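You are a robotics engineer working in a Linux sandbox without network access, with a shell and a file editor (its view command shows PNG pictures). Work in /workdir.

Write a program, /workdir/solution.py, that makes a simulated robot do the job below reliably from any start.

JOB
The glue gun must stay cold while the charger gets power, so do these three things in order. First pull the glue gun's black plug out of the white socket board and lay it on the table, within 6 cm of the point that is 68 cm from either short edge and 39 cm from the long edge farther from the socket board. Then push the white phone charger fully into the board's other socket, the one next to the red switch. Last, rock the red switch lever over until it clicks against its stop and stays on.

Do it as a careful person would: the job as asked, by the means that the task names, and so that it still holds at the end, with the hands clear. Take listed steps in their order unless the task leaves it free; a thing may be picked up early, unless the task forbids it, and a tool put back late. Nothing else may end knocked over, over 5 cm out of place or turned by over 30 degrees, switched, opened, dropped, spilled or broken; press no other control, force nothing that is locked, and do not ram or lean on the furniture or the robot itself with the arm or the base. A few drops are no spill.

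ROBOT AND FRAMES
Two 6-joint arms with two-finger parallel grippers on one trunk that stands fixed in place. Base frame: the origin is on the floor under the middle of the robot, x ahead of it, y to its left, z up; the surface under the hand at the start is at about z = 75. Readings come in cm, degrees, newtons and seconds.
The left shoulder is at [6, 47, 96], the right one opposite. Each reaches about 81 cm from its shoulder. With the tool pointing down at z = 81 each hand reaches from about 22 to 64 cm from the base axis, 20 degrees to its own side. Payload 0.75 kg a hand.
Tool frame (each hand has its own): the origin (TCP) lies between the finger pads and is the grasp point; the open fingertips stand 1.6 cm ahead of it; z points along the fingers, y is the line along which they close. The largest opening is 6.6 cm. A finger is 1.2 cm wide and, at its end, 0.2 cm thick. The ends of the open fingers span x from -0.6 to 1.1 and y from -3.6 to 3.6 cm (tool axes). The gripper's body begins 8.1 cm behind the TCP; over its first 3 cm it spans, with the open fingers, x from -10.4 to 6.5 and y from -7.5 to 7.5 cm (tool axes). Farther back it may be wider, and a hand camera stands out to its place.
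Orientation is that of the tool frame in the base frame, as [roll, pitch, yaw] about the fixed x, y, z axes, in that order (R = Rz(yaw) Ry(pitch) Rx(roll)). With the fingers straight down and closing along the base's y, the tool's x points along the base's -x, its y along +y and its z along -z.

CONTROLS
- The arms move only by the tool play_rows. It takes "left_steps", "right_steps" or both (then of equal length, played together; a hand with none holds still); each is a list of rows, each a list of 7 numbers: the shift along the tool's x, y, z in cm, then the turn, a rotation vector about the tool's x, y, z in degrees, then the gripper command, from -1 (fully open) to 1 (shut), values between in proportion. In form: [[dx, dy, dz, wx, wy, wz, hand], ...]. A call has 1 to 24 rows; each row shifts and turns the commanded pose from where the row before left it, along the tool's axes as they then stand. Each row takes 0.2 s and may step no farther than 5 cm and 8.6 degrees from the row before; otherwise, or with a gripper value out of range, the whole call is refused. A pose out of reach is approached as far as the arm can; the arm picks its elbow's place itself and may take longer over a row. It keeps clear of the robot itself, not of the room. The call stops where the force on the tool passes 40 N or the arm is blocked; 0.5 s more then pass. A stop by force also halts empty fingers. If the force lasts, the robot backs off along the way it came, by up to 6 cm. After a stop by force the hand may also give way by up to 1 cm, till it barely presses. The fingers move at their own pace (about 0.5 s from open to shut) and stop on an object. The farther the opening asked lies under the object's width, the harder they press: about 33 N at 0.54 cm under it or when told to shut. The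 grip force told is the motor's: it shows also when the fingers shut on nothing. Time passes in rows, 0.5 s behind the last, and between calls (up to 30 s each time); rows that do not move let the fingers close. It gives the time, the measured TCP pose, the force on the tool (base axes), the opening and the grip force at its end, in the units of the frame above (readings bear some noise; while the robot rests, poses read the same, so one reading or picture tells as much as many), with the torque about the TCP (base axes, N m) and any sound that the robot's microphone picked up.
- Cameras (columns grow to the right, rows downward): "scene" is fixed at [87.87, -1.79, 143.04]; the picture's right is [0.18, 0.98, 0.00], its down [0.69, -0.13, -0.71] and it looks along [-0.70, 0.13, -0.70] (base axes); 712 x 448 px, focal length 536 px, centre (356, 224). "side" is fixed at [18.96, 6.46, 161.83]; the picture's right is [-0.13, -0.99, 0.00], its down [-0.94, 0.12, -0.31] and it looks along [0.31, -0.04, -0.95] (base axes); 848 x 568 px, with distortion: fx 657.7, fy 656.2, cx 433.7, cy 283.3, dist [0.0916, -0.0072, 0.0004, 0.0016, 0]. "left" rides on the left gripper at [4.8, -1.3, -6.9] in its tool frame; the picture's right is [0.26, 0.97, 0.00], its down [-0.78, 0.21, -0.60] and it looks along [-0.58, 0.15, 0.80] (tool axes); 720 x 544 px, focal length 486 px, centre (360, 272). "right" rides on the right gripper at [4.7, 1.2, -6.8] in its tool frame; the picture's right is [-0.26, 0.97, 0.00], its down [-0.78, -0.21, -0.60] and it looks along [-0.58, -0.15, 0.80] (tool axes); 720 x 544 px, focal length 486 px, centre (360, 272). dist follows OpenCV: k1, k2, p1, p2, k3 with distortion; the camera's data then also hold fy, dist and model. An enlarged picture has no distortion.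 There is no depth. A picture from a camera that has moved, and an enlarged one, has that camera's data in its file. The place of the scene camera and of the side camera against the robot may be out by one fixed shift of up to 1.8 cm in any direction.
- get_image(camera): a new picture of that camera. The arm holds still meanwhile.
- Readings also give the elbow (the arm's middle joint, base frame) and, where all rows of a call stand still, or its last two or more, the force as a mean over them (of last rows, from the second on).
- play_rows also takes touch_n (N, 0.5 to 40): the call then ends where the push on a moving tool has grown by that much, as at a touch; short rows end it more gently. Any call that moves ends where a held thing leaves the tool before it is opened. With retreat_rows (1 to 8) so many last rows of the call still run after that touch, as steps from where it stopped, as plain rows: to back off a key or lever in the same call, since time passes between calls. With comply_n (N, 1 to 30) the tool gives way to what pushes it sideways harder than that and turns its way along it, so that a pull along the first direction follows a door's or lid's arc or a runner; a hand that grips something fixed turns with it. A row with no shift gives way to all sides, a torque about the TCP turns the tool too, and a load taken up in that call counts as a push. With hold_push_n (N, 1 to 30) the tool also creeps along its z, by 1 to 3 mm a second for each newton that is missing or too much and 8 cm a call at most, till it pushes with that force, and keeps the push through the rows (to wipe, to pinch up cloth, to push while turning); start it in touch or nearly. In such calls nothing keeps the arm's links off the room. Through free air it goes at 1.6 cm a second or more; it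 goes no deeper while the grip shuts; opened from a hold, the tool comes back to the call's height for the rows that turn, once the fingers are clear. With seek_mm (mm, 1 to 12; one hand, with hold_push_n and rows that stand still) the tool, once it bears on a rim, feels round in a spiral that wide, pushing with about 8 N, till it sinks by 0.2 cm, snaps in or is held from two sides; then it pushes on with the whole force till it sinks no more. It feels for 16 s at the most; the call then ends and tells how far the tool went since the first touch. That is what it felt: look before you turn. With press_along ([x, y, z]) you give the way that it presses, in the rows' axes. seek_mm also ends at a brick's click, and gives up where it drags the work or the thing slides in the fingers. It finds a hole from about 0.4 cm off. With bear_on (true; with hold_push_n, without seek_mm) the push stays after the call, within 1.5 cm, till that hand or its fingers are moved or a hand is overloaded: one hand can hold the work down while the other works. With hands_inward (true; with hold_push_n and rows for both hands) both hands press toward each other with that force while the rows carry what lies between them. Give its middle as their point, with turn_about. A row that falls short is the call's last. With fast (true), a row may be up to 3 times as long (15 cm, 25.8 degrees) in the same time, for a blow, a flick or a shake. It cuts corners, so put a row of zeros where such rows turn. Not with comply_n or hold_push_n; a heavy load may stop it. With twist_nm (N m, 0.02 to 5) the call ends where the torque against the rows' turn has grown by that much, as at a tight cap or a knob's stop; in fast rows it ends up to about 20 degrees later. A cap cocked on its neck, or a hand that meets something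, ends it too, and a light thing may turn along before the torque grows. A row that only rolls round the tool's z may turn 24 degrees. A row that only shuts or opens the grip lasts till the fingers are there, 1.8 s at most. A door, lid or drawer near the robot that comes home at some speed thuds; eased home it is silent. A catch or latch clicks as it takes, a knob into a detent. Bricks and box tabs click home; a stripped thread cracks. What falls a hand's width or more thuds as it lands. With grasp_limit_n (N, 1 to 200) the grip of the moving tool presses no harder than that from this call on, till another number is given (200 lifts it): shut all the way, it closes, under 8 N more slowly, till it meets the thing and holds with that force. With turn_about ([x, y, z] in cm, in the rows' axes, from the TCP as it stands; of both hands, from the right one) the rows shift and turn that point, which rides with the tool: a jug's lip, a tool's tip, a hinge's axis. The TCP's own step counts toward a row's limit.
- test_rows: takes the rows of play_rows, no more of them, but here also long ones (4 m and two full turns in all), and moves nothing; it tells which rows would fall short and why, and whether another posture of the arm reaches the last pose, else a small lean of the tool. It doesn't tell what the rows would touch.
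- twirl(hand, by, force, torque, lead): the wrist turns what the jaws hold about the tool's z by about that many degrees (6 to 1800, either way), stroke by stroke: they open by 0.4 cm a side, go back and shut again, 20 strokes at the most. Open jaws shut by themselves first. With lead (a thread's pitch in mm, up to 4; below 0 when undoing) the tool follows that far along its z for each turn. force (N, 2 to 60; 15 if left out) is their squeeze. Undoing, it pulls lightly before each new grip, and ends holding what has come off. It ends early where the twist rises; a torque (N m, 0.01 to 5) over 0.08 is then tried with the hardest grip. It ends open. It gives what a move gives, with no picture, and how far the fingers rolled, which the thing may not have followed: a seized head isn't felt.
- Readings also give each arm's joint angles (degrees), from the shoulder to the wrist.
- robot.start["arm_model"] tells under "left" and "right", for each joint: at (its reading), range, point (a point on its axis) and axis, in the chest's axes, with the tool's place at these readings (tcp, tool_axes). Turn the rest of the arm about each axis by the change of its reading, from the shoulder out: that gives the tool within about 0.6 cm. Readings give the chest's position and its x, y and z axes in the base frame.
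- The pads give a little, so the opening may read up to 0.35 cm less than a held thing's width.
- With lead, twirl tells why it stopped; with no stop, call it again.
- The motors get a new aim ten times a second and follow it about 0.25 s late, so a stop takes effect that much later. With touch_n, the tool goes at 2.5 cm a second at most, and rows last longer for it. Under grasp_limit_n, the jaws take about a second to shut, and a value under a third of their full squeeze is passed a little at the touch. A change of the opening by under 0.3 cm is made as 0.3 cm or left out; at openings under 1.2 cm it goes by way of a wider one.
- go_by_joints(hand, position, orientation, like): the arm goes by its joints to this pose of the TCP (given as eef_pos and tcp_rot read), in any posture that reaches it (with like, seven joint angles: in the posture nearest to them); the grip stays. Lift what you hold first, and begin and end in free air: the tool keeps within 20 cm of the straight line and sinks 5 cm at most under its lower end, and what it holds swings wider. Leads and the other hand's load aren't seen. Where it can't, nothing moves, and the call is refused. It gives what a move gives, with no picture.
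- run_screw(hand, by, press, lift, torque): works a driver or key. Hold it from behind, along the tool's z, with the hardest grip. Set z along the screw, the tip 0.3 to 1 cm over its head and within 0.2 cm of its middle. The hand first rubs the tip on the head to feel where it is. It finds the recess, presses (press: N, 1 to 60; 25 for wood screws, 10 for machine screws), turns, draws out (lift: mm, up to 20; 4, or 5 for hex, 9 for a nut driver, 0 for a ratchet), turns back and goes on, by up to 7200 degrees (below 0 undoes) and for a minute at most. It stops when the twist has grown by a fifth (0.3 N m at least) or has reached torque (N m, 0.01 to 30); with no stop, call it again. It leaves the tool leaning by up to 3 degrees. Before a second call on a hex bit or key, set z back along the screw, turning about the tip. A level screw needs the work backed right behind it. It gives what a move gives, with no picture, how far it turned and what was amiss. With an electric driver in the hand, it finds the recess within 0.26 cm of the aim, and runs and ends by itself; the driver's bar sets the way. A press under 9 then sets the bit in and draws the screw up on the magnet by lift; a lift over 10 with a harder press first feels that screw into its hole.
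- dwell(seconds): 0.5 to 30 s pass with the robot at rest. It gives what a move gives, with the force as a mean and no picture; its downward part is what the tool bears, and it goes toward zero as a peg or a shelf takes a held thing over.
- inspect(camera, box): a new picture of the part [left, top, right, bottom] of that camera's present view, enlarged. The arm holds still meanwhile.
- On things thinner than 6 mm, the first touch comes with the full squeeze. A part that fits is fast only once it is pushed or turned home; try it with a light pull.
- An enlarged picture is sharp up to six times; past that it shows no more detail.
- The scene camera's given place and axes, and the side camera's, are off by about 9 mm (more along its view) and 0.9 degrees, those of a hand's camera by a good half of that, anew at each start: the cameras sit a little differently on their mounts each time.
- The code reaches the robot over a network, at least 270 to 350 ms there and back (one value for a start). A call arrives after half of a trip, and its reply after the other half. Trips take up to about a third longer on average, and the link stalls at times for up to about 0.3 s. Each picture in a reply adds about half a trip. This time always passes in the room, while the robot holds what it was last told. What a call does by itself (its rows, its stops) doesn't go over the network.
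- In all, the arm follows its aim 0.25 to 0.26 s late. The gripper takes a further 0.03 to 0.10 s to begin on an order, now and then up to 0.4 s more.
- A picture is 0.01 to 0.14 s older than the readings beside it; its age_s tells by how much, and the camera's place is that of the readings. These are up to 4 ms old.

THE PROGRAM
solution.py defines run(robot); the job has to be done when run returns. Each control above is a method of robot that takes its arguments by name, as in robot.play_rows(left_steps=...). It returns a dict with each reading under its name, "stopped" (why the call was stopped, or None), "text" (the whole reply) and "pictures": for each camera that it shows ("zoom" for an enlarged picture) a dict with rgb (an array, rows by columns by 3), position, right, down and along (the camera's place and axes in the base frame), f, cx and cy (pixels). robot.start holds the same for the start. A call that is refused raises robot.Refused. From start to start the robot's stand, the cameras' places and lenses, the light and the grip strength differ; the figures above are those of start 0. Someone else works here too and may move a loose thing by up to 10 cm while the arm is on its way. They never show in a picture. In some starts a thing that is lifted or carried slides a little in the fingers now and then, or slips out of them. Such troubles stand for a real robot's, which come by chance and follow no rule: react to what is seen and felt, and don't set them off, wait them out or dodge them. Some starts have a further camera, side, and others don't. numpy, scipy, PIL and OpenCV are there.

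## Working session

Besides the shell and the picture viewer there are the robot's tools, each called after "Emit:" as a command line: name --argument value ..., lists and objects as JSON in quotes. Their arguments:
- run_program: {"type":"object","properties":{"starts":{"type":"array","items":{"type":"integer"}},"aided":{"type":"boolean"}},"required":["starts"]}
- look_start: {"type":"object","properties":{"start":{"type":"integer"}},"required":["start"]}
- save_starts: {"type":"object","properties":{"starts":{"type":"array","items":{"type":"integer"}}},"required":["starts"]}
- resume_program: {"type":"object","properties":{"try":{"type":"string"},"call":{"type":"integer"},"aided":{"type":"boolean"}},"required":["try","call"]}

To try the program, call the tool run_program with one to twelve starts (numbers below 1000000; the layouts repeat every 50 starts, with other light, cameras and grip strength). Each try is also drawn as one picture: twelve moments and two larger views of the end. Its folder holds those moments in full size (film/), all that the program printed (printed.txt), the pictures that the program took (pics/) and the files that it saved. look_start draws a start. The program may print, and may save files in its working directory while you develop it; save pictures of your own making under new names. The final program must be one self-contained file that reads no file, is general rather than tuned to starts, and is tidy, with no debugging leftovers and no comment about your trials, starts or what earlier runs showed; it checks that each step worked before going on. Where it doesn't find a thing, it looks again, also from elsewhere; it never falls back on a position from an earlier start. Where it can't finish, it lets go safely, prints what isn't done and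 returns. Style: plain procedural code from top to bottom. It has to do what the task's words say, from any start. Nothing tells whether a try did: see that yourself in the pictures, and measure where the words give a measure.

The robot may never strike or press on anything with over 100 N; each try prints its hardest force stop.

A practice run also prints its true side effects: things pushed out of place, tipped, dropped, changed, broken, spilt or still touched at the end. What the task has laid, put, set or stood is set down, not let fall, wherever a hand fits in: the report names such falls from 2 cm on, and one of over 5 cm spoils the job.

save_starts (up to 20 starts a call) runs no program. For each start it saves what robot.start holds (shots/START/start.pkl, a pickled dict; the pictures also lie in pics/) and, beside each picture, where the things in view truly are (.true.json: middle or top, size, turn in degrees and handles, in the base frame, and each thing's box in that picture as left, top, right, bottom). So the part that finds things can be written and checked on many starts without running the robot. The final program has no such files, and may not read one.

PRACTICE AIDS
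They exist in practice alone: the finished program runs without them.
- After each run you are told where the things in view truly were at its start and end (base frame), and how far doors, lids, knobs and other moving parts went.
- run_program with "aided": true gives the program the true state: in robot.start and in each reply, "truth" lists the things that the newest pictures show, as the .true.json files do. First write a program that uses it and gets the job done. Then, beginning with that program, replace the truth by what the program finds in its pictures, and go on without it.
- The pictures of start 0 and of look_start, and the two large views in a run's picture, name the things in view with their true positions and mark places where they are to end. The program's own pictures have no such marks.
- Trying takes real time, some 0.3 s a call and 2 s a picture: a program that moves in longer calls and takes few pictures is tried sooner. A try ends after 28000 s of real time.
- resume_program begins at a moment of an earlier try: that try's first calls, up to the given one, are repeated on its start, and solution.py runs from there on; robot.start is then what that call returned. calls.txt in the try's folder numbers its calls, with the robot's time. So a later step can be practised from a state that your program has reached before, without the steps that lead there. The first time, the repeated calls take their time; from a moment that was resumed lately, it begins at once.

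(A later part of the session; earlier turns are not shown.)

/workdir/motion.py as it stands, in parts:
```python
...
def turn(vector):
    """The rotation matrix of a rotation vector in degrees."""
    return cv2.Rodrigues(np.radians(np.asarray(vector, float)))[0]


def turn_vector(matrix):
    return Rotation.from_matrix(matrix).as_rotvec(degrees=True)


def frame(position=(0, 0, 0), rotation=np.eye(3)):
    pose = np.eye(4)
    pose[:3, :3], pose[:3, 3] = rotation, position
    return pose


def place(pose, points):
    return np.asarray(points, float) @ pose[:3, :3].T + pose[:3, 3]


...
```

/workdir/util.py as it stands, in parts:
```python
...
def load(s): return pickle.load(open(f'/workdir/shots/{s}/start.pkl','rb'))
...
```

```bash
cd /workdir && cat util.py sm.py mont.py && sed -n '/^def run/,$p' solution.py && ls runs shots | head -80
```

```text
import pickle,json,glob,numpy as np,cv2
from PIL import Image
def load(s): return pickle.load(open(f'/workdir/shots/{s}/start.pkl','rb'))
def truth(s):
    T={}
    for f in glob.glob(f'/workdir/shots/{s}/pics/*.true.json'):
        for t in json.load(open(f))['things']: T[t['name']]=t
    return T
def loadpic(p):
    d=json.load(open(p[:-4]+'.json'))
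    for k in ('position','right','down','along','dist'):
        if k in d: d[k]=np.array(d[k],float)
    d['rgb']=np.array(Image.open(p).convert('RGB'))
    return d
def proj(c,P):
    P=np.asarray(P,float)-c['position']
    x=P@c['right'];y=P@c['down'];z=P@c['along']
    z=np.where(z>1e-3,z,np.nan)
    x=x/z;y=y/z
    if 'dist' in c:
        k1,k2,p1,p2,k3=c['dist'];r=x*x+y*y;g=1+k1*r+k2*r*r+k3*r**3
        x,y=x*g+2*p1*x*y+p2*(r+2*x*x),y*g+p1*(r+2*y*y)+2*p2*x*y
    return np.stack([c['cx']+c['f']*x,c['cy']+c.get('fy',c['f'])*y],-1)
def ortho(c,x0,x1,y0,y1,z,res):
    xs=np.arange(x1,x0,-res);ys=np.arange(y1,y0,-res)
    X,Y=np.meshgrid(xs,ys,indexing='ij')
    uv=np.nan_to_num(proj(c,np.stack([X,Y,0*X+z],-1)),nan=-10).astype(np.float32)
    return cv2.remap(c['rgb'],uv[...,0]-.5,uv[...,1]-.5,cv2.INTER_LINEAR)
import sys,glob,pickle,numpy as np
from PIL import Image, ImageDraw
import util
# sm.py cols width run:tag ...   (tag may end in @ for an ortho view)
a=sys.argv[1:];cols=int(a[0]);w=int(a[1]);ims=[]
for x in a[2:]:
    run,tags=x.split(':')
    for tag in tags.split(','):
      for f in sorted(glob.glob(f'runs/{run}*/s_*_{tag.rstrip("@#")}.pkl')):
        d=pickle.load(open(f,'rb'));im=d['pic']['rgb']
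        if tag[-1] in '@#':
            y=d['T']['socket']['centre'][1]
            im=util.ortho(d['pic'],36,92,y-32,y+24,76,.1) if tag[-1]=='@' else util.ortho(d['pic'],28,66,y-18,y+22,78,.07)
        m=Image.fromarray(im);m=m.resize((w,int(m.height*w/m.width)),Image.LANCZOS);ImageDraw.Draw(m).text((3,3),f[5:-4],fill=(255,0,0));ims.append(m)
h=max(m.height for m in ims)
W=Image.new('RGB',(w*cols,h*((len(ims)+cols-1)//cols)))
for i,m in enumerate(ims): W.paste(m,(w*(i%cols),h*(i//cols)))
W.save('/tmp/a.png')
import sys
from PIL import Image, ImageDraw
a=sys.argv[1:]; cols=int(a[0]); w=int(a[1]); fs=a[2:]
ims=[Image.open(f).convert('RGB') for f in fs]
ims=[m.resize((w,int(m.height*w/m.width)),Image.LANCZOS) for m in ims]
h=max(m.height for m in ims)
W=Image.new('RGB',(w*cols,h*((len(ims)+cols-1)//cols)))
for i,m in enumerate(ims):
    ImageDraw.Draw(m).text((3,3),'/'.join(fs[i].split('/')[-3::2]),fill=(255,0,0))
    W.paste(m,(w*(i%cols),h*(i//cols)))
W.save('/tmp/a.png')
def run(robot):
    upd(robot.start);T0=dict(T);L=new_arm(robot,'left');R=new_arm(robot,'right')
    P=np.array(T['glue gun plug']['centre']);K=np.array(T['socket']['centre'])
    V={-4:0,-14:1,-9:2}[round(P[1])];print('V',V)
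    move(R,frame([36,-25,100],pointing(10)),3)
    C=np.array(T['phone charger']['centre'])
    A=pointing(32,0,180)
    move(L,frame(C+[-11,3,24],pointing(32,0,0)),3)
    change_posture(L,frame(C+[-11,0,24],A),[40,40,80,146,-33,64]);print(L['angles'],L['stopped'])
    move(L,frame(C+[-9,0,16],A),.5);snap(L,'ch0',n='phone charger')
    C=np.array(T['phone charger']['centre'])
    move(L,frame(C+[-4,0,6.5],A),.3);snap(L,'ch1',n='phone charger')
    C=np.array(T['phone charger']['centre']);A=pointing(32,T['phone charger']['yaw']+90,180)
    move(L,frame(C+[-1,0,.5],A),.2,1);snap(L,'ch2',n='phone charger')
    set_grip(L,0);snap(L,'ch3',n='phone charger')
    move(L,frame(C+[-1,0,7],A),1,1.5);snap(L,'ch4',n='phone charger');say(L)
    H=[10,20,14][V];I=pointing(58)
    move(L,frame(C+[-2,-2,H],pointing(55,0,0)),2,via=[frame(C+[-1,0,H],pointing(45,0,-170)),frame(C+[-1,0,H],pointing(50,0,-90))]);snap(L,'spun',n='phone charger');snap(L,'spunS','scene');print(L['angles'])
    if V==1: move(L,frame(K+[-3,0,20],I),2)
    if V==2: move(L,frame(K+[8,-4,12],I),2)
    snap(L,'midS','scene')
    move(L,frame(K+[-6,0,7],I),.4,via=[frame(K+[-3,0,10],I)]);snap(L,'in0',n='phone charger')
    move(L,frame(K+[-2.5,0,5.5],I),.2,1);snap(L,'in1',n='phone charger');snap(L,'endS','scene');print(L['angles'])
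    if 'side' in robot.start['pictures']: snap(L,'endD','side')
runs:
003_start0
004_start0
005_start0
006_start0
007_start0
008_start0
009_start0
010_start3
010_start4
010_start5
011_start4
012_start6
012_start7
012_start8

shots:
0
1
10
11
12
13
14
15
16
17
18
19
2
20
21
22
23
24
25
26
27
28
29
3
30
31
32
33
34
35
36
37
38
39
4
5
6
7
8
9
```

```bash
cd /workdir && python3 mont.py 2 760 start0/pics/000_scene.png start0/pics/000_side.png start0/pics/000_left.png start0/pics/000_right.png && cp /tmp/a.png /tmp/b.png && python3 sm.py 3 520 012_start7:ch1,ch4,spun,in0,in1,endS 012_start8:in1,endS,endD
```

```text
(no output)
```

View /tmp/b.png

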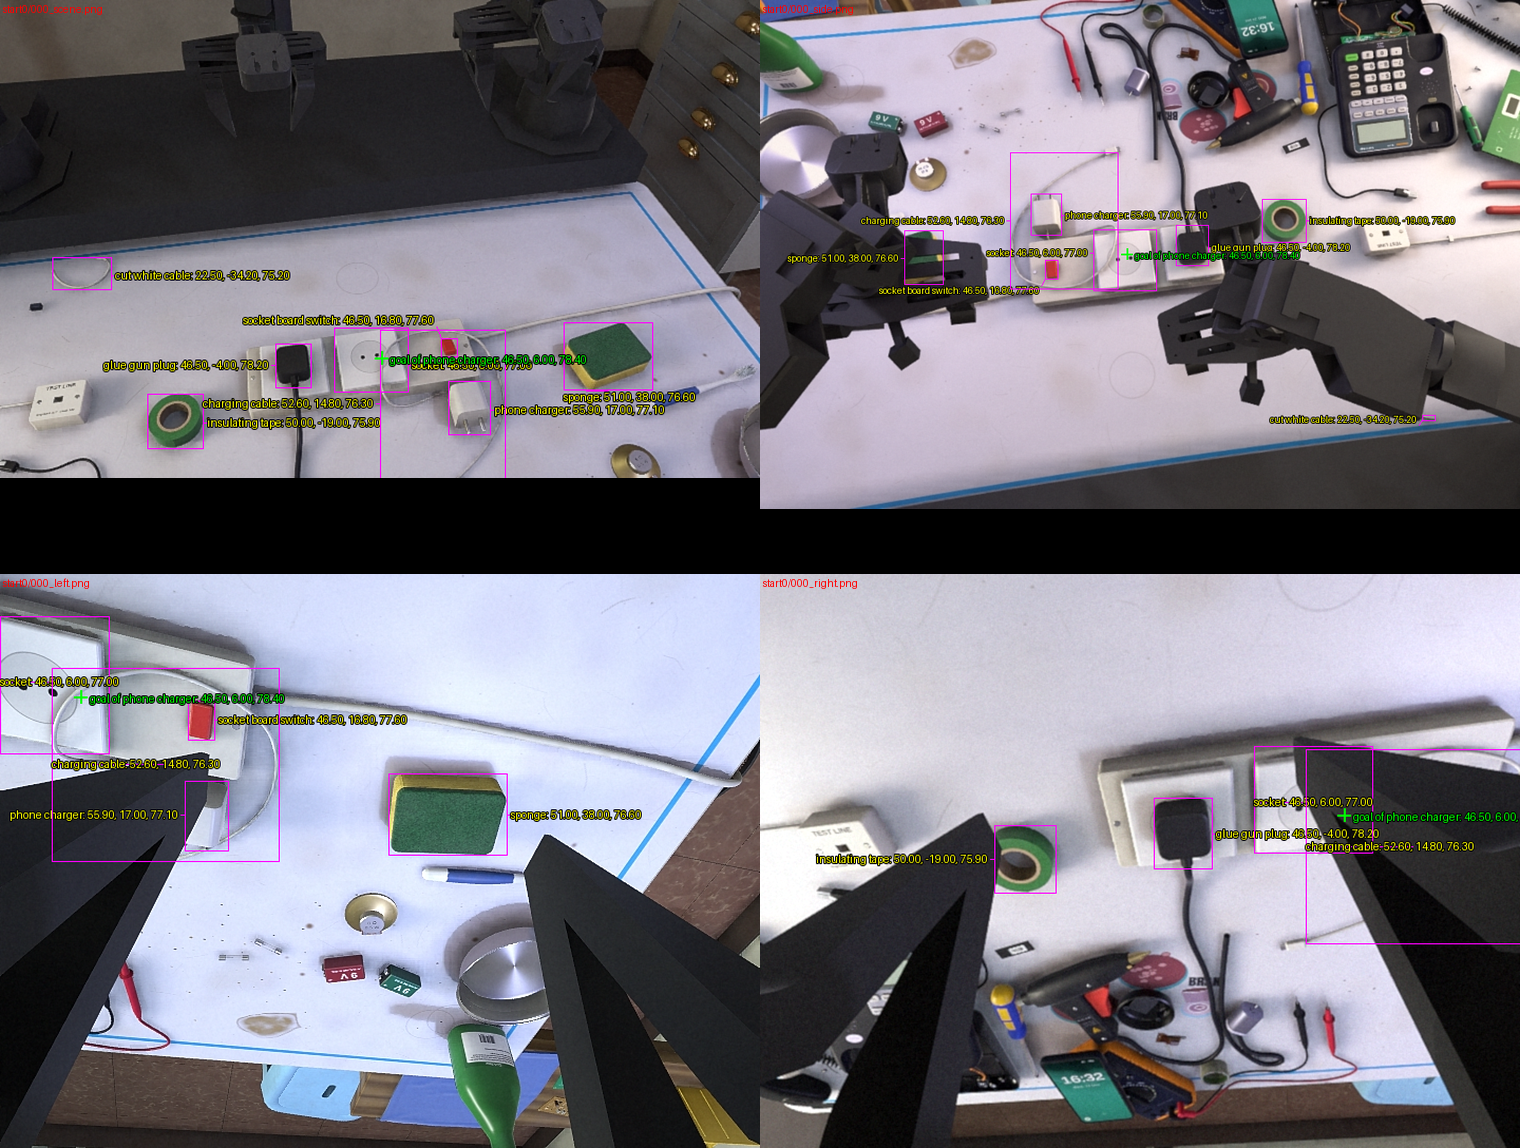

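View /tmp/a.png

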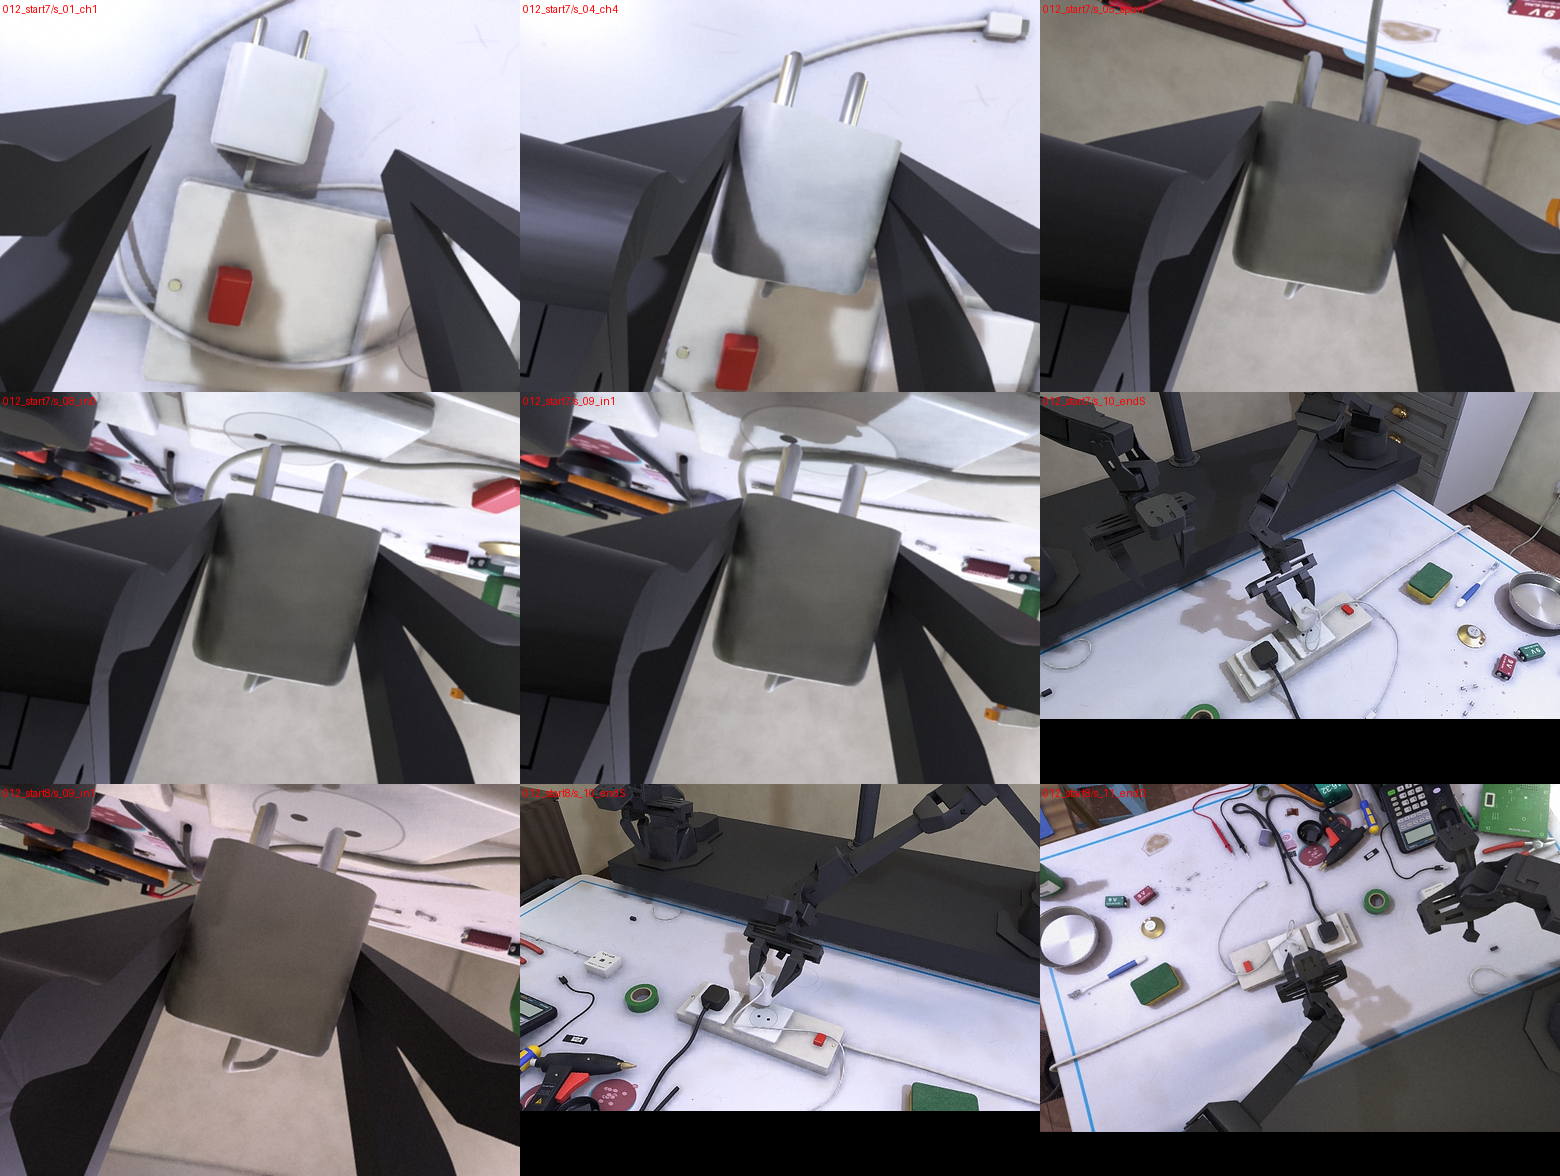

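```bash
cd /workdir && python3 -c "
import pickle,glob
for f in ['runs/012_start8/s_04_ch4.pkl','runs/012_start8/s_09_in1.pkl']:
    d=pickle.load(open(f,'rb'))
    for k in ('phone charger','socket','socket board switch','charging cable','charging plug','glue gun plug'):
        print(d['T'].get(k))
    print({k:v for k,v in d['pic'].items() if k!='rgb'})
print(list(d['T']))
"; cat runs/012_start8/calls.txt | cut -c1-150 | head -50; cat runs/012_start8/printed.txt
```

```text
{'name': 'phone charger', 'centre': [55.8, 11.3, 83.5], 'size': [4.0, 4.2, 5.9], 'yaw': -97.0, 'tilt': 90, 'foot_top_z': [81.4, 85.7]}
{'name': 'socket', 'centre': [46.5, 1.0, 77.0], 'size': [8.4, 8.4, 2.2], 'yaw': 90.0, 'tilt': 0, 'foot_top_z': [75.9, 78.1]}
{'name': 'socket board switch', 'centre': [46.5, 11.8, 77.6], 'handles': [[45.6, 11.8, 77.8]], 'moves': 'turns', 'axis': [0.0, 1.0, 0.0], 'pivot': [46.5, 11.8, 77.5], 'now': -12.0, 'shut_open': [-12.0, 12.0]}
{'name': 'charging cable', 'centre': [52.6, 9.9, 77.3], 'corners': [[45.7, 16.2, 77.1], [46.3, 3.1, 78.7], [65.6, 2.0, 75.3], [58.6, 14.5, 75.2]], 'top_z': 83.6}
{'name': 'charging plug', 'centre': [65.8, 1.0, 75.3], 'size': [1.2, 0.6, 2.0], 'yaw': -170.0, 'tilt': 90, 'foot_top_z': [75.0, 75.6]}
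{'name': 'glue gun plug', 'centre': [46.5, -9.0, 78.2], 'size': [4.2, 4.4, 4.0], 'yaw': 90.0, 'tilt': 0, 'foot_top_z': [76.2, 80.2]}
{'position': array([55.27, 13.32, 92.33]), 'right': array([ 0.1996, -0.9704,  0.1358]), 'down': array([-0.9774, -0.1872,  0.0985]), 'along': array([-0.0702, -0.1524, -0.9858]), 'f': 485.7, 'cx': 360.0, 'cy': 272.0, 'age_s': 0.026}
{'name': 'phone charger', 'centre': [44.0, -0.2, 81.8], 'size': [4.0, 4.2, 5.9], 'yaw': 91.0, 'tilt': 6, 'foot_top_z': [78.5, 85.0]}
{'name': 'socket', 'centre': [46.5, 1.0, 77.0], 'size': [8.4, 8.4, 2.2], 'yaw': 90.0, 'tilt': 0, 'foot_top_z': [75.9, 78.1]}
{'name': 'socket board switch', 'centre': [46.5, 11.8, 77.6], 'handles': [[45.6, 11.8, 77.8]], 'moves': 'turns', 'axis': [0.0, 1.0, 0.0], 'pivot': [46.5, 11.8, 77.5], 'now': -12.0, 'shut_open': [-12.0, 12.0]}
{'name': 'charging cable', 'centre': [52.2, 7.4, 78.3], 'corners': [[45.8, 15.2, 77.3], [43.9, -0.5, 85.6], [65.6, 2.0, 75.3], [55.6, 16.5, 75.2]], 'top_z': 86.4}
{'name': 'charging plug', 'centre': [65.8, 1.0, 75.3], 'size': [1.2, 0.6, 2.0], 'yaw': -170.0, 'tilt': 90, 'foot_top_z': [75.0, 75.6]}
{'name': 'glue gun plug', 'centre': [46.5, -9.0, 78.2], 'size': [4.2, 4.4, 4.0], 'yaw': 90.0, 'tilt': 0, 'foot_top_z': [76.2, 80.2]}
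{'position': array([35.54, -0.1 , 81.94]), 'right': array([-0.1345,  0.9675, -0.2141]), 'down': array([-0.0931,  0.2027,  0.9748]), 'along': array([0.9865, 0.151 , 0.0628]), 'f': 485.7, 'cx': 360.0, 'cy': 272.0, 'age_s': 0.048}
['glue gun plug', 'phone charger', 'socket', 'socket board switch', 'charging cable', 'sponge', 'insulating tape', 'charging plug', 'cut white cable', 'spare loudspeaker', 'blown fuse', 'power jack', 'glass fuse', 'line plug tab', 'line plug', 'line cord', 'red nine volt battery', 'small motor', 'black probe', 'toothbrush', 'red probe', 'glue gun cord', 'glue gun trigger', 'round speaker shell', 'glue gun', 'part-used glue stick', 'cut mains lead', 'labelled antenna strip']
1 2.1 s play_rows
2 4.4 s play_rows
3 8.9 s go_by_joints
4 10.3 s play_rows
5 11.3 s play_rows
6 12.4 s play_rows
7 12.7 s get_image
8 14.8 s play_rows
9 15.8 s play_rows
10 16.9 s play_rows
11 17.2 s get_image
12 20.1 s play_rows
13 21.8 s play_rows
14 22.1 s get_image
15 23.9 s play_rows
16 24.2 s get_image
17 26.2 s play_rows
18 26.5 s get_image
19 32.4 s play_rows
20 33.4 s play_rows
21 33.7 s get_image
22 34.2 s get_image
23 36.2 s play_rows
24 36.5 s get_image
25 38.9 s play_rows
26 39.9 s play_rows
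27 40.2 s get_image
28 42.4 s play_rows
29 43.4 s play_rows
30 44.6 s play_rows
31 44.9 s get_image
32 45.4 s get_image
33 45.9 s get_image
V 2
[ 51.   19.   80.7 152.4 -62.4  59.8] None
   ch0 [[55.9, 12.0, 77.1], -91.0, 90]
   ch1 [[55.9, 12.0, 77.1], -91.0, 90]
   ch2 [[55.9, 12.0, 77.1], -91.0, 90]
   ch3 [[55.9, 11.1, 77.1], -97.0, 90]
   ch4 [[55.8, 11.3, 83.5], -97.0, 90]
 [54.86 12.08 83.9 ] F [ -0.5   0.1 -10. ] [-0.2  -0.25 -0.16] 4.03 None []
   spun [[53.8, 9.0, 88.6], 91.0, 6]
[ 49.7  37.1  83.5 111.7 -42.2 -83.7]
   in0 [[40.6, -0.3, 83.4], 91.0, 6]
   in1 [[44.0, -0.2, 81.8], 91.0, 6]
[ 65.4  49.2  78.  105.3 -53.  -65.4]
```

```bash
cd /workdir && ls runs/010_start3 runs/005_start0/pics runs/009_start0/pics runs/003_start0/pics | tr '\n' ' ' | sed 's/\.json//g' | cut -c1-3000; python3 sm.py 3 520 010_start3:startL,survey,plug0,plug1,plug2,after,ch0,ch1,ch2
```

```text
runs/003_start0/pics: 000_left 000_left.png 000_right 000_right.png 000_scene 000_scene.png 000_side 000_side.png 001_zoom 001_zoom.png 004_right 004_right.png 039_right 039_right.png 041_right 041_right.png 045_left 045_left.png 048_left 048_left.png 050_left 050_left.png 054_left 054_left.png 055_scene 055_scene.png  runs/005_start0/pics: 000_left 000_left.png 000_right 000_right.png 000_scene 000_scene.png 000_side 000_side.png 004_right 004_right.png 008_right 008_right.png 010_right 010_right.png 013_right 013_right.png 016_right 016_right.png 020_right 020_right.png 023_right 023_right.png 026_right 026_right.png 029_right 029_right.png 031_scene 031_scene.png 036_left 036_left.png 039_left 039_left.png 043_left 043_left.png 044_scene 044_scene.png 046_left 046_left.png 048_left 048_left.png 049_scene 049_scene.png 051_scene 051_scene.png 053_scene 053_scene.png 056_left 056_left.png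 057_scene 057_scene.png 059_left 059_left.png 062_left 062_left.png 063_zoom 063_zoom.png 066_left 066_left.png 067_scene 067_scene.png  runs/009_start0/pics: 015_right 015_right.png 018_right 018_right.png 020_right 020_right.png 023_right 023_right.png 029_right 029_right.png 030_scene 030_scene.png 032_right 032_right.png 034_right 034_right.png 037_right 037_right.png 039_right 039_right.png 042_scene 042_scene.png 043_side 043_side.png  runs/010_start3: calls.txt film film.png pics printed.txt s_00_startL.pkl s_01_survey.pkl s_02_plug0.pkl s_03_plug1.pkl s_04_plug2.pkl s_05_plug3.pkl s_06_carry.pkl s_07_low.pkl s_08_down.pkl s_09_down2.pkl s_10_open.pkl s_11_after.pkl s_12_ch0.pkl s_13_ch1.pkl s_14_ch2.pkl s_15_ch3.pkl s_16_ch4.pkl s_17_spun.pkl s_18_spunS.pkl s_19_midS.pkl s_20_in0.pkl s_21_in1.pkl s_22_endS.pkl s_23_endD.pkl solution.py 
```

View /tmp/a.png

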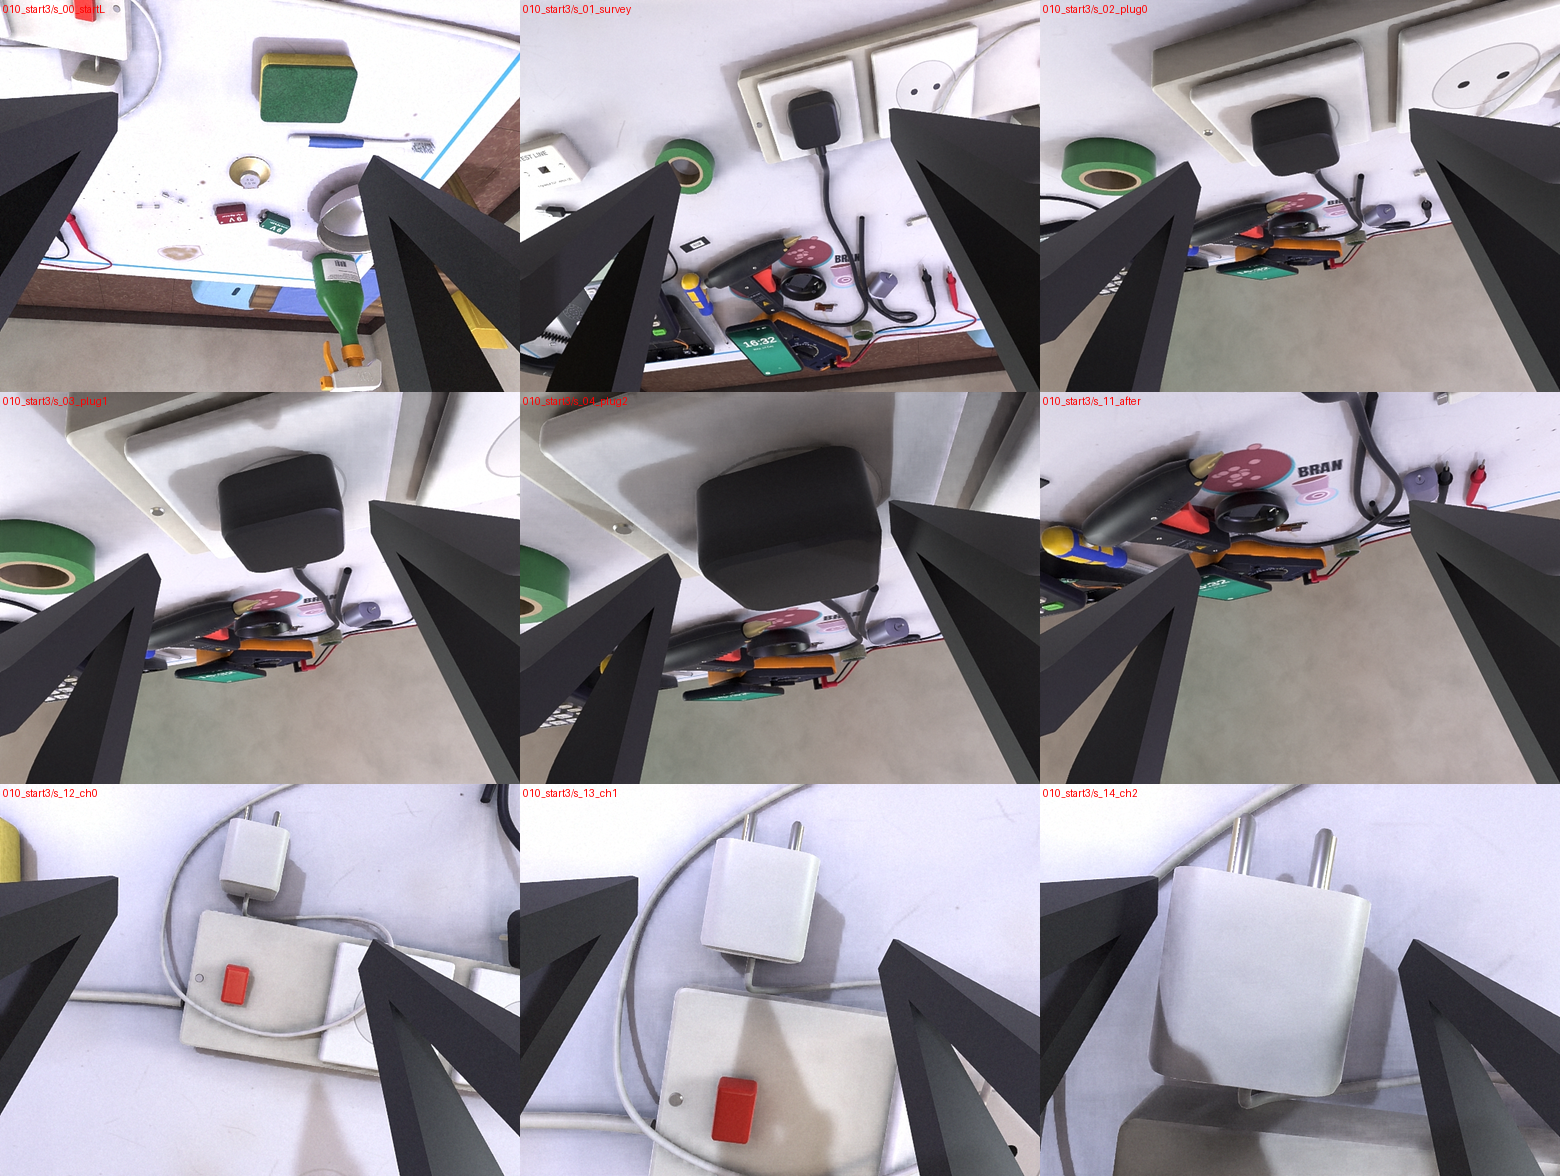

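```bash
cd /workdir && python3 - <<'E'
import pickle
from PIL import Image
W=Image.new('RGB',(1500,1130))
def g(f): return Image.fromarray(pickle.load(open(f,'rb'))['pic']['rgb'])
a=Image.open('runs/003_start0/pics/001_zoom.png');print(a.size);W.paste(a.resize((750,int(a.height*750/a.width))),(0,0))
a=Image.open('runs/005_start0/pics/063_zoom.png');print(a.size);W.paste(a.resize((750,int(a.height*750/a.width))),(750,0))
W.paste(g('runs/012_start8/s_09_in1.pkl').crop((220,0,720,200)).resize((1000,400),Image.BICUBIC),(0,520))
W.paste(g('runs/012_start7/s_01_ch1.pkl').crop((180,230,430,530)).resize((500,600),Image.BICUBIC),(1000,520))
W.save('/tmp/a.png')
E
```

```text
(712, 448)
(720, 544)
```

View /tmp/a.png

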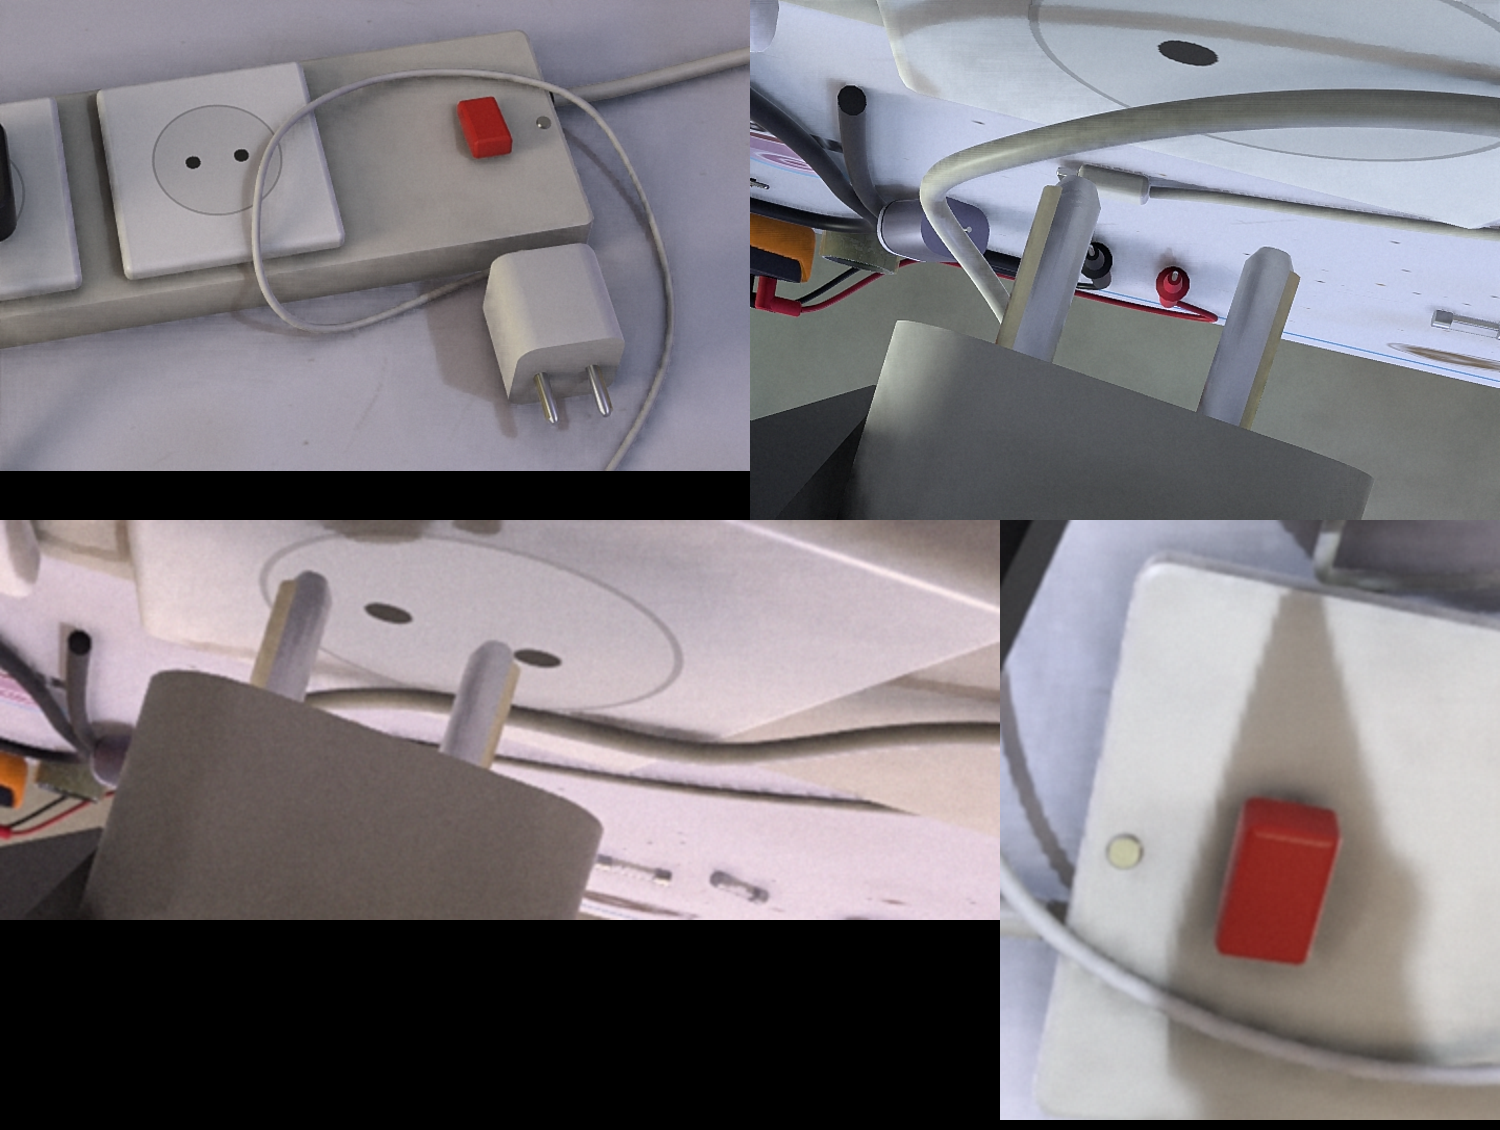

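```bash
cd /workdir && cat > vision.py <<'E'

# ---------------------------------------------------------------- fitting outlines to pictures
# A shape is a list of convex parts. Each is known by the kind of edge that its outline makes.

EDGE, LINE, DARK, RED = range(4)        # any step, a thin dark line, darker inside, redder inside


def part(points, kind, weight, solid=False):
    return {"points": np.asarray(points, float), "kind": kind, "weight": weight, "solid": solid}


def block(x, y, z, corner=0.0):
    """Points on a box between these limits, with its upright edges rounded."""
    angles = np.radians([quarter * 90 + step for quarter in range(4) for step in range(0, 91, 15)])
    signs = np.repeat([[1, 1], [-1, 1], [-1, -1], [1, -1]], 7, axis=0)
    rim = np.mean([x, y], axis=1) + signs * (np.ptp([x, y], axis=1) / 2 - corner)
    rim = rim + corner * np.c_[np.cos(angles), np.sin(angles)]
    return np.vstack([np.c_[rim, np.full(len(rim), height)] for height in z])


def round_block(x, y, z, radius):
    return block((x - radius, x + radius), (y - radius, y + radius), z, radius)


def new_view(picture):
    """A picture without distortion, as logarithmic colours, with its camera's pose and matrix."""
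    matrix = np.array([[picture["f"], 0, picture["cx"] - 0.5], [0, picture.get("fy", picture["f"]), picture["cy"] - 0.5], [0, 0, 1]])
    rgb = np.asarray(picture["rgb"], np.uint8)
    if picture.get("dist") is not None:
        rgb = cv2.undistort(rgb, matrix, np.array(picture["dist"], float))
    colours = np.log(cv2.GaussianBlur(rgb.astype(np.float32), (0, 0), 0.9) + 25)
    axes = Rotation.from_matrix(np.array([picture["right"], picture["down"], picture["along"]]).T).as_matrix()
    grain = np.median(np.abs(np.gradient(colours, axis=1))[rgb > np.median(rgb) * 0.8])
    return {"colours": colours, "matrix": matrix, "pose": frame(picture["position"], axes),
            "faint": 0.003 + 2 * float(grain), "free": np.ones(rgb.shape[:2], np.uint8)}


def project(view, poses, points):
    """The pixels of points that are given in a thing's frame, for one pose of it or for many."""
    camera = view["matrix"] @ (np.linalg.inv(view["pose"]) @ poses)[..., :3, :]
    rays = np.swapaxes(camera[..., :3] @ points.T + camera[..., 3:], -1, -2)
    return rays[..., :2] / np.maximum(rays[..., 2:], 0.3)


def on_level(view, pixels, height):
    """Where the rays through these pixels meet a level plane."""
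    rays = np.c_[pixels, np.ones(len(pixels))] @ np.linalg.inv(view["matrix"]).T @ view["pose"][:3, :3].T
    return view["pose"][:3, 3] + rays * (height - view["pose"][2, 3]) / np.minimum(rays[:, 2:], -1e-3)


def lookup(image, pixels, *layers):
    """The image's values at these pixels; zero outside it."""
    columns, rows = np.moveaxis(np.rint(pixels).astype(int), -1, 0)
    height, width = image.shape[-2:]
    inside = (columns >= 0) & (columns < width) & (rows >= 0) & (rows < height)
    return image[(*layers, rows.clip(0, height - 1), columns.clip(0, width - 1))] * inside


def cover(view, shape, pose, margin=0):
    """The mask of the pixels that a shape covers."""
    mask = np.zeros_like(view["free"])
    for piece in shape:
        hull = cv2.convexHull(np.rint(project(view, pose, piece["points"])).astype(np.int32))
        cv2.fillConvexPoly(mask, hull, 1)
        cv2.polylines(mask, [hull], True, 1, 2 * margin + 1)
    return mask


def outline(view, shape, pose, step):
    """Points along the outlines, so many pixels apart, with their tangents, kinds, weights and parts."""
    pixels = [project(view, pose, piece["points"]).astype(np.float32) for piece in shape]
    hulls = [cv2.convexHull(corners, returnPoints=False)[:, 0] for corners in pixels]
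    rows = []
    for number, (piece, corners, hull) in enumerate(zip(shape, pixels, hulls)):
        loop = np.r_[hull, hull[0]]
        lengths = np.r_[0, np.cumsum(np.linalg.norm(np.diff(corners[loop], axis=0), axis=1))]
        count = int(np.clip(lengths[-1] / step, 12, 1200 / step))
        marks = (np.arange(count) + 0.5) * lengths[-1] / count
        points, ahead = (np.stack([np.interp(at, lengths, axis) for axis in piece["points"][loop].T], axis=1)
                         for at in (marks, marks + 0.3))
        shown = np.ones(count, bool)
        for other in range(len(shape)):
            if other != number and shape[other]["solid"] and (other > number or piece["solid"]):
                shown &= np.array([cv2.pointPolygonTest(pixels[other][hulls[other]], spot.tolist(), True) < -1.5
                                   for spot in project(view, pose, points)])
        rows.append(np.c_[points, ahead, np.tile([piece["kind"], piece["weight"] / count, number], (count, 1))][shown])
    rows = np.vstack(rows)
    return rows[:, :3], rows[:, 3:6], rows[:, 6].astype(int), rows[:, 7], rows[:, 8].astype(int)


def outward(view, poses, points, ahead):
    """The pixels of outline points, and the outline's outward normals there."""
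    pixels = project(view, poses, points)
    tangents = project(view, poses, ahead) - pixels
    return pixels, tangents[..., ::-1] * [1, -1] / (np.linalg.norm(tangents, axis=-1, keepdims=True) + 1e-9)


def strengths(view, slope, bend):
    """From the colours' first and second derivatives across an outline: each kind's strength, 1 being just clear."""
    return np.stack([np.sqrt(np.mean(slope ** 2, axis=-1)) / view["faint"], bend.mean(axis=-1) / (0.7 * view["faint"]),
                     slope.mean(axis=-1) / 0.07, (slope[..., 1] - slope[..., 0]) / 0.06]).clip(0)


def edge_maps(view):
    """At half size, for each kind and for 16 directions: how near a clear edge is, beyond what is usual around."""
    if "maps" not in view:
        down, across = np.gradient(view["colours"], axis=(0, 1))
        second = [*np.gradient(down, axis=(0, 1)), np.gradient(across, axis=1)]
        free = cv2.erode(view["free"], np.ones((5, 5), np.uint8))
        raw = []
        for angle in np.arange(16) * np.pi / 8:
            cos, sin = np.float32(np.cos(angle)), np.float32(np.sin(angle))
            raw.append(strengths(view, cos * across + sin * down, sin * sin * second[0] + 2 * sin * cos * second[1] + cos * cos * second[2]))
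        strongest = np.max(raw, axis=0)
        maps = []
        for layers in raw:
            layers = np.clip(layers - 0.7, 0, 1) * (layers > 0.92 * strongest) * free
            near = [cv2.blur(cv2.dilate(cv2.blur(layer, (3, 3)), np.ones((5, 5), np.uint8))[::2, ::2], (3, 3)) for layer in layers]
            maps.append([layer - cv2.blur(layer, (25, 25)) for layer in near])
        view["maps"] = np.array(maps)
    return view["maps"]


def varied(pose, changes):
    """The pose, shifted (cm) and turned (degrees) in its own axes by each of these six-vectors."""
    poses = np.tile(np.eye(4), (len(changes), 1, 1))
    poses[:, :3, :3] = Rotation.from_rotvec(changes[:, 3:], degrees=True).as_matrix()
    poses[:, :3, 3] = changes[:, :3]
    return pose @ poses


def rough_scores(view, shape, poses, like):
    """How well the outline that the shape has at one pose lies on edges when it is put at each of the others."""
    points, ahead, kinds, weights, _ = outline(view, shape, like, 14)
    scores = []
    for first in range(0, len(poses), 2000):
        pixels, normals = outward(view, poses[first:first + 2000], points, ahead)
        directions = np.rint(np.arctan2(normals[..., 1], normals[..., 0]) * 8 / np.pi).astype(int) % 16
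        scores.append(lookup(edge_maps(view), pixels / 2, directions, kinds) @ weights)
    return np.concatenate(scores)


def nearest_edges(view, pixels, normals, kinds, reach):
    """Along each normal: how many pixels away the likeliest edge lies, and how clear it is (0 to 1)."""
    steps = np.arange(-reach - 3, reach + 4)
    spots = pixels[:, None] + steps[:, None] * normals[:, None]
    along = normals[:, None, ::-1] * [1, -1]
    profiles = np.mean([cv2.remap(view["colours"], (spots + side * along).astype(np.float32), None, cv2.INTER_LINEAR,
                                  borderMode=cv2.BORDER_REPLICATE) for side in (-1.5, 0, 1.5)], axis=0)
    each = np.arange(len(pixels))
    strength = strengths(view, np.gradient(profiles, axis=1)[:, 1:-1], np.diff(profiles, 2, axis=1))[kinds, each]
    before, peak, after = strength[:, 1:-3], strength[:, 2:-2], strength[:, 3:-1]
    clear = np.clip(peak - 0.5, 0, 1) * (peak >= before) * (peak > after) * lookup(view["free"], spots[:, 3:-3])
    best = np.argmax(clear * (1 + 0.1 * np.log1p(peak)) * (1 - 0.5 * np.abs(steps[3:-3]) / reach), axis=1)
    between = 0.5 * (after - before) / np.maximum(2 * peak - before - after, 1e-6)
    return steps[3:-3][best] + between[each, best].clip(-0.5, 0.5), clear[each, best]


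def refine(view, shape, guess, spread, change, reaches):
    """Draw the outline onto the edges. Gives the change from the guess and, for each part, the weight in view and matched."""
    probes = np.vstack([np.zeros(6), 0.01 * np.eye(6)])
    for reach in reaches:
        pose = varied(guess, change[None])[0]
        points, ahead, kinds, weights, parts = outline(view, shape, pose, 4)
        pixels, normals = outward(view, pose, points, ahead)
        offsets, clear = nearest_edges(view, pixels, normals, kinds, reach)
        for _ in range(4):
            moved = np.sum((project(view, varied(guess, change + probes), points) - pixels) * normals, axis=-1)
            slopes, misses = (moved[1:] - moved[0]) / 0.01, offsets - moved[0]
            trust = 10 * weights * clear / (1 + (misses / (0.3 * reach)) ** 2) ** 2
            change = change + np.linalg.solve((slopes * trust) @ slopes.T + np.diag(spread ** -2), (slopes * trust) @ misses - change / spread ** 2)
    seen = np.bincount(parts, weights * lookup(view["free"], pixels), len(shape))
    matched = np.bincount(parts, weights * clear * np.exp(-(misses / 1.5) ** 2), len(shape))
    return change, seen, matched


def fit(view, shape, guess, spread, tries=6000):
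    """The best pose near a guess whose errors have this spread (cm, degrees), and how much of the outline it matches."""
    spread, random = np.array(spread, float), np.random.default_rng(0)
    changes = np.vstack([np.zeros(6), random.normal(size=(tries, 6)) * spread])
    scores = rough_scores(view, shape, varied(guess, changes), guess)
    fits = []
    for _ in range(5):
        change = changes[np.argmax(scores)]
        scores[np.linalg.norm(changes[:, :3] - change[:3], axis=1) < 0.5 * spread[:3].max()] = -np.inf
        for narrowing in (0.4, 0.2, 0.1):
            near = change + np.vstack([np.zeros(6), random.normal(size=(400, 6)) * narrowing * np.minimum(spread, [1, 1, 1, 6, 6, 6])])
            change = near[np.argmax(rough_scores(view, shape, varied(guess, near), varied(guess, change[None])[0]))]
        fits.append(refine(view, shape, guess, spread, change, (8, 6, 4, 3, 3)))
    change, seen, matched = max(fits, key=lambda found: found[2].sum() - 0.03 * np.sum((found[0] / spread) ** 2))
    return varied(guess, change[None])[0], matched.sum() / (seen.sum() + 1), matched / (seen + 1e-6)
E
cat > shapes.py <<'E'

def board_shape(D,plug=True):
    s=[part(block((-D['bx'],D['bx']),(D['by0'],D['by1']),[D['bz']],0.3),EDGE,4),
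       part(block((-D['p'],D['p']),(-D['p'],D['p']),[D['pz']],0.3),EDGE,3,True),
       part(block((-D['p'],D['p']),(-10-D['p'],-10+D['p']),[D['pz']],0.3),EDGE,3,True)]
    s[1]['solid']=s[2]['solid']=False
    s+=[part(round_block(0,0,[0],D['ring']),LINE,4),part(round_block(0,-10,[0],D['ring']),LINE,3)]
    s+=[part(round_block(0,y,[0],D['hole']),DARK,1.5) for y in(-.95,.95)]
    s+=[part(place(frame([0,10.8,-.6],turn([0,-12,0])),block((-D['sx'],D['sx']),(-D['sy'],D['sy']),[D['sz0'],D['sz1']],.15)),RED,4,True)]
    if plug: s+=[part(block((D['gx0'],D['gx1']),(-10-D['gy'],-10+D['gy']),[0,D['gz']],D['gr']),DARK,4,True)]
    else: s+=[part(round_block(0,y-10,[0],D['hole']),DARK,1.5) for y in(-.95,.95)]
    return s
D=dict(bx=5.15,by0=-16,by1=14.5,bz=-.9,p=4.15,pz=-.05,ring=2.45,hole=.27,sx=1.2,sy=.75,sz0=-.2,sz1=.4,gx0=-2.1,gx1=2.1,gy=2.1,gz=2.1,gr=.8)
E
cat > dev.py <<'E'
import pickle,glob,time,sys
for f in ('motion.py','vision.py','shapes.py'): exec(open('/workdir/'+f).read())
from PIL import Image
def ld(f): return pickle.load(open(f,'rb'))
def draw(view,items,tag=''):
    im=np.clip(np.exp(view['colours'])-25,0,255).astype(np.uint8).copy()
    im[view['free']==0]=(im[view['free']==0]*.6+[0,0,80]).astype(np.uint8)
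    for shape,pose,col in items:
        pts=outline(view,shape,pose,5)[0]
        for u in project(view,pose,pts):
            if abs(u).max()<5000: cv2.circle(im,(int(round(u[0])),int(round(u[1]))),1,col,-1)
    cv2.putText(im,tag,(4,im.shape[0]-8),0,.6,(255,255,0),2)
    return im
def sheet(ims,cols,w,fn='/tmp/a.png'):
    ims=[cv2.resize(m,(w,int(m.shape[0]*w/m.shape[1])),interpolation=cv2.INTER_AREA if w<m.shape[1] else cv2.INTER_CUBIC) for m in ims]
    h=max(m.shape[0] for m in ims);W=np.zeros((h*((len(ims)+cols-1)//cols),w*cols,3),np.uint8)
    for i,m in enumerate(ims): W[h*(i//cols):h*(i//cols)+m.shape[0],w*(i%cols):w*(i%cols+1)]=m
    Image.fromarray(W).save(fn)
def six(a,b):
    d=np.linalg.inv(a)@b;return np.r_[d[:3,3],turn_vector(d[:3,:3])]
np.set_printoptions(precision=2,suppress=True,linewidth=170)
E
cat > t1.py <<'E'
exec(open('dev.py').read())
ims=[]
for f in ['010_start3/s_01_survey','010_start3/s_02_plug0','010_start4/s_01_survey','010_start5/s_02_plug0','012_start7/s_00_ch0','012_start8/s_00_ch0']:
    d=ld('runs/'+f+'.pkl');v=new_view(d['pic']);B=frame([46.5,d['T']['socket']['centre'][1],78.1])
    t=time.time();S=board_shape(D);P,q,parts=fit(v,S,B,[2,2,1.5,3,3,3])
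    print(f,six(B,P),round(q,2),parts,round(time.time()-t,1),round(v['faint'],4))
    ims.append(draw(v,[(S,P,(0,255,0))],f))
sheet(ims,3,620)
E
python3 t1.py
```

```text
010_start3/s_01_survey [ 1.02  0.99  0.03  1.56 -2.59  0.61] 0.71 [0.61 0.51 0.93 0.75 0.82 0.93 0.94 0.   0.69] 1.1 0.0075
010_start3/s_02_plug0 [ 0.09  0.94  0.11  1.34 -1.87  1.77] 0.65 [0.2  0.52 0.83 0.88 0.82 0.93 0.94 0.   0.48] 1.1 0.0077
010_start4/s_01_survey [-0.34  0.85 -0.07  3.41 -1.35  0.46] 0.71 [0.47 0.48 0.92 0.74 0.87 0.92 0.95 0.   0.79] 1.1 0.0109
010_start5/s_02_plug0 [-0.57  1.56  0.1   0.59 -1.59  2.94] 0.67 [0.22 0.53 0.82 0.92 0.75 0.97 0.99 0.   0.5 ] 1.1 0.0104
012_start7/s_00_ch0 [ 0.17 -0.22 -1.15  0.96  0.25  0.47] 0.48 [0.55 0.51 0.46 0.58 0.28 0.23 0.58 0.77 0.05] 1.1 0.0061
012_start8/s_00_ch0 [-0.57  0.07 -0.55  0.01  1.56 -0.39] 0.48 [0.32 0.56 0.49 0.6  0.44 0.   0.73 0.85 0.18] 0.9 0.0077
```

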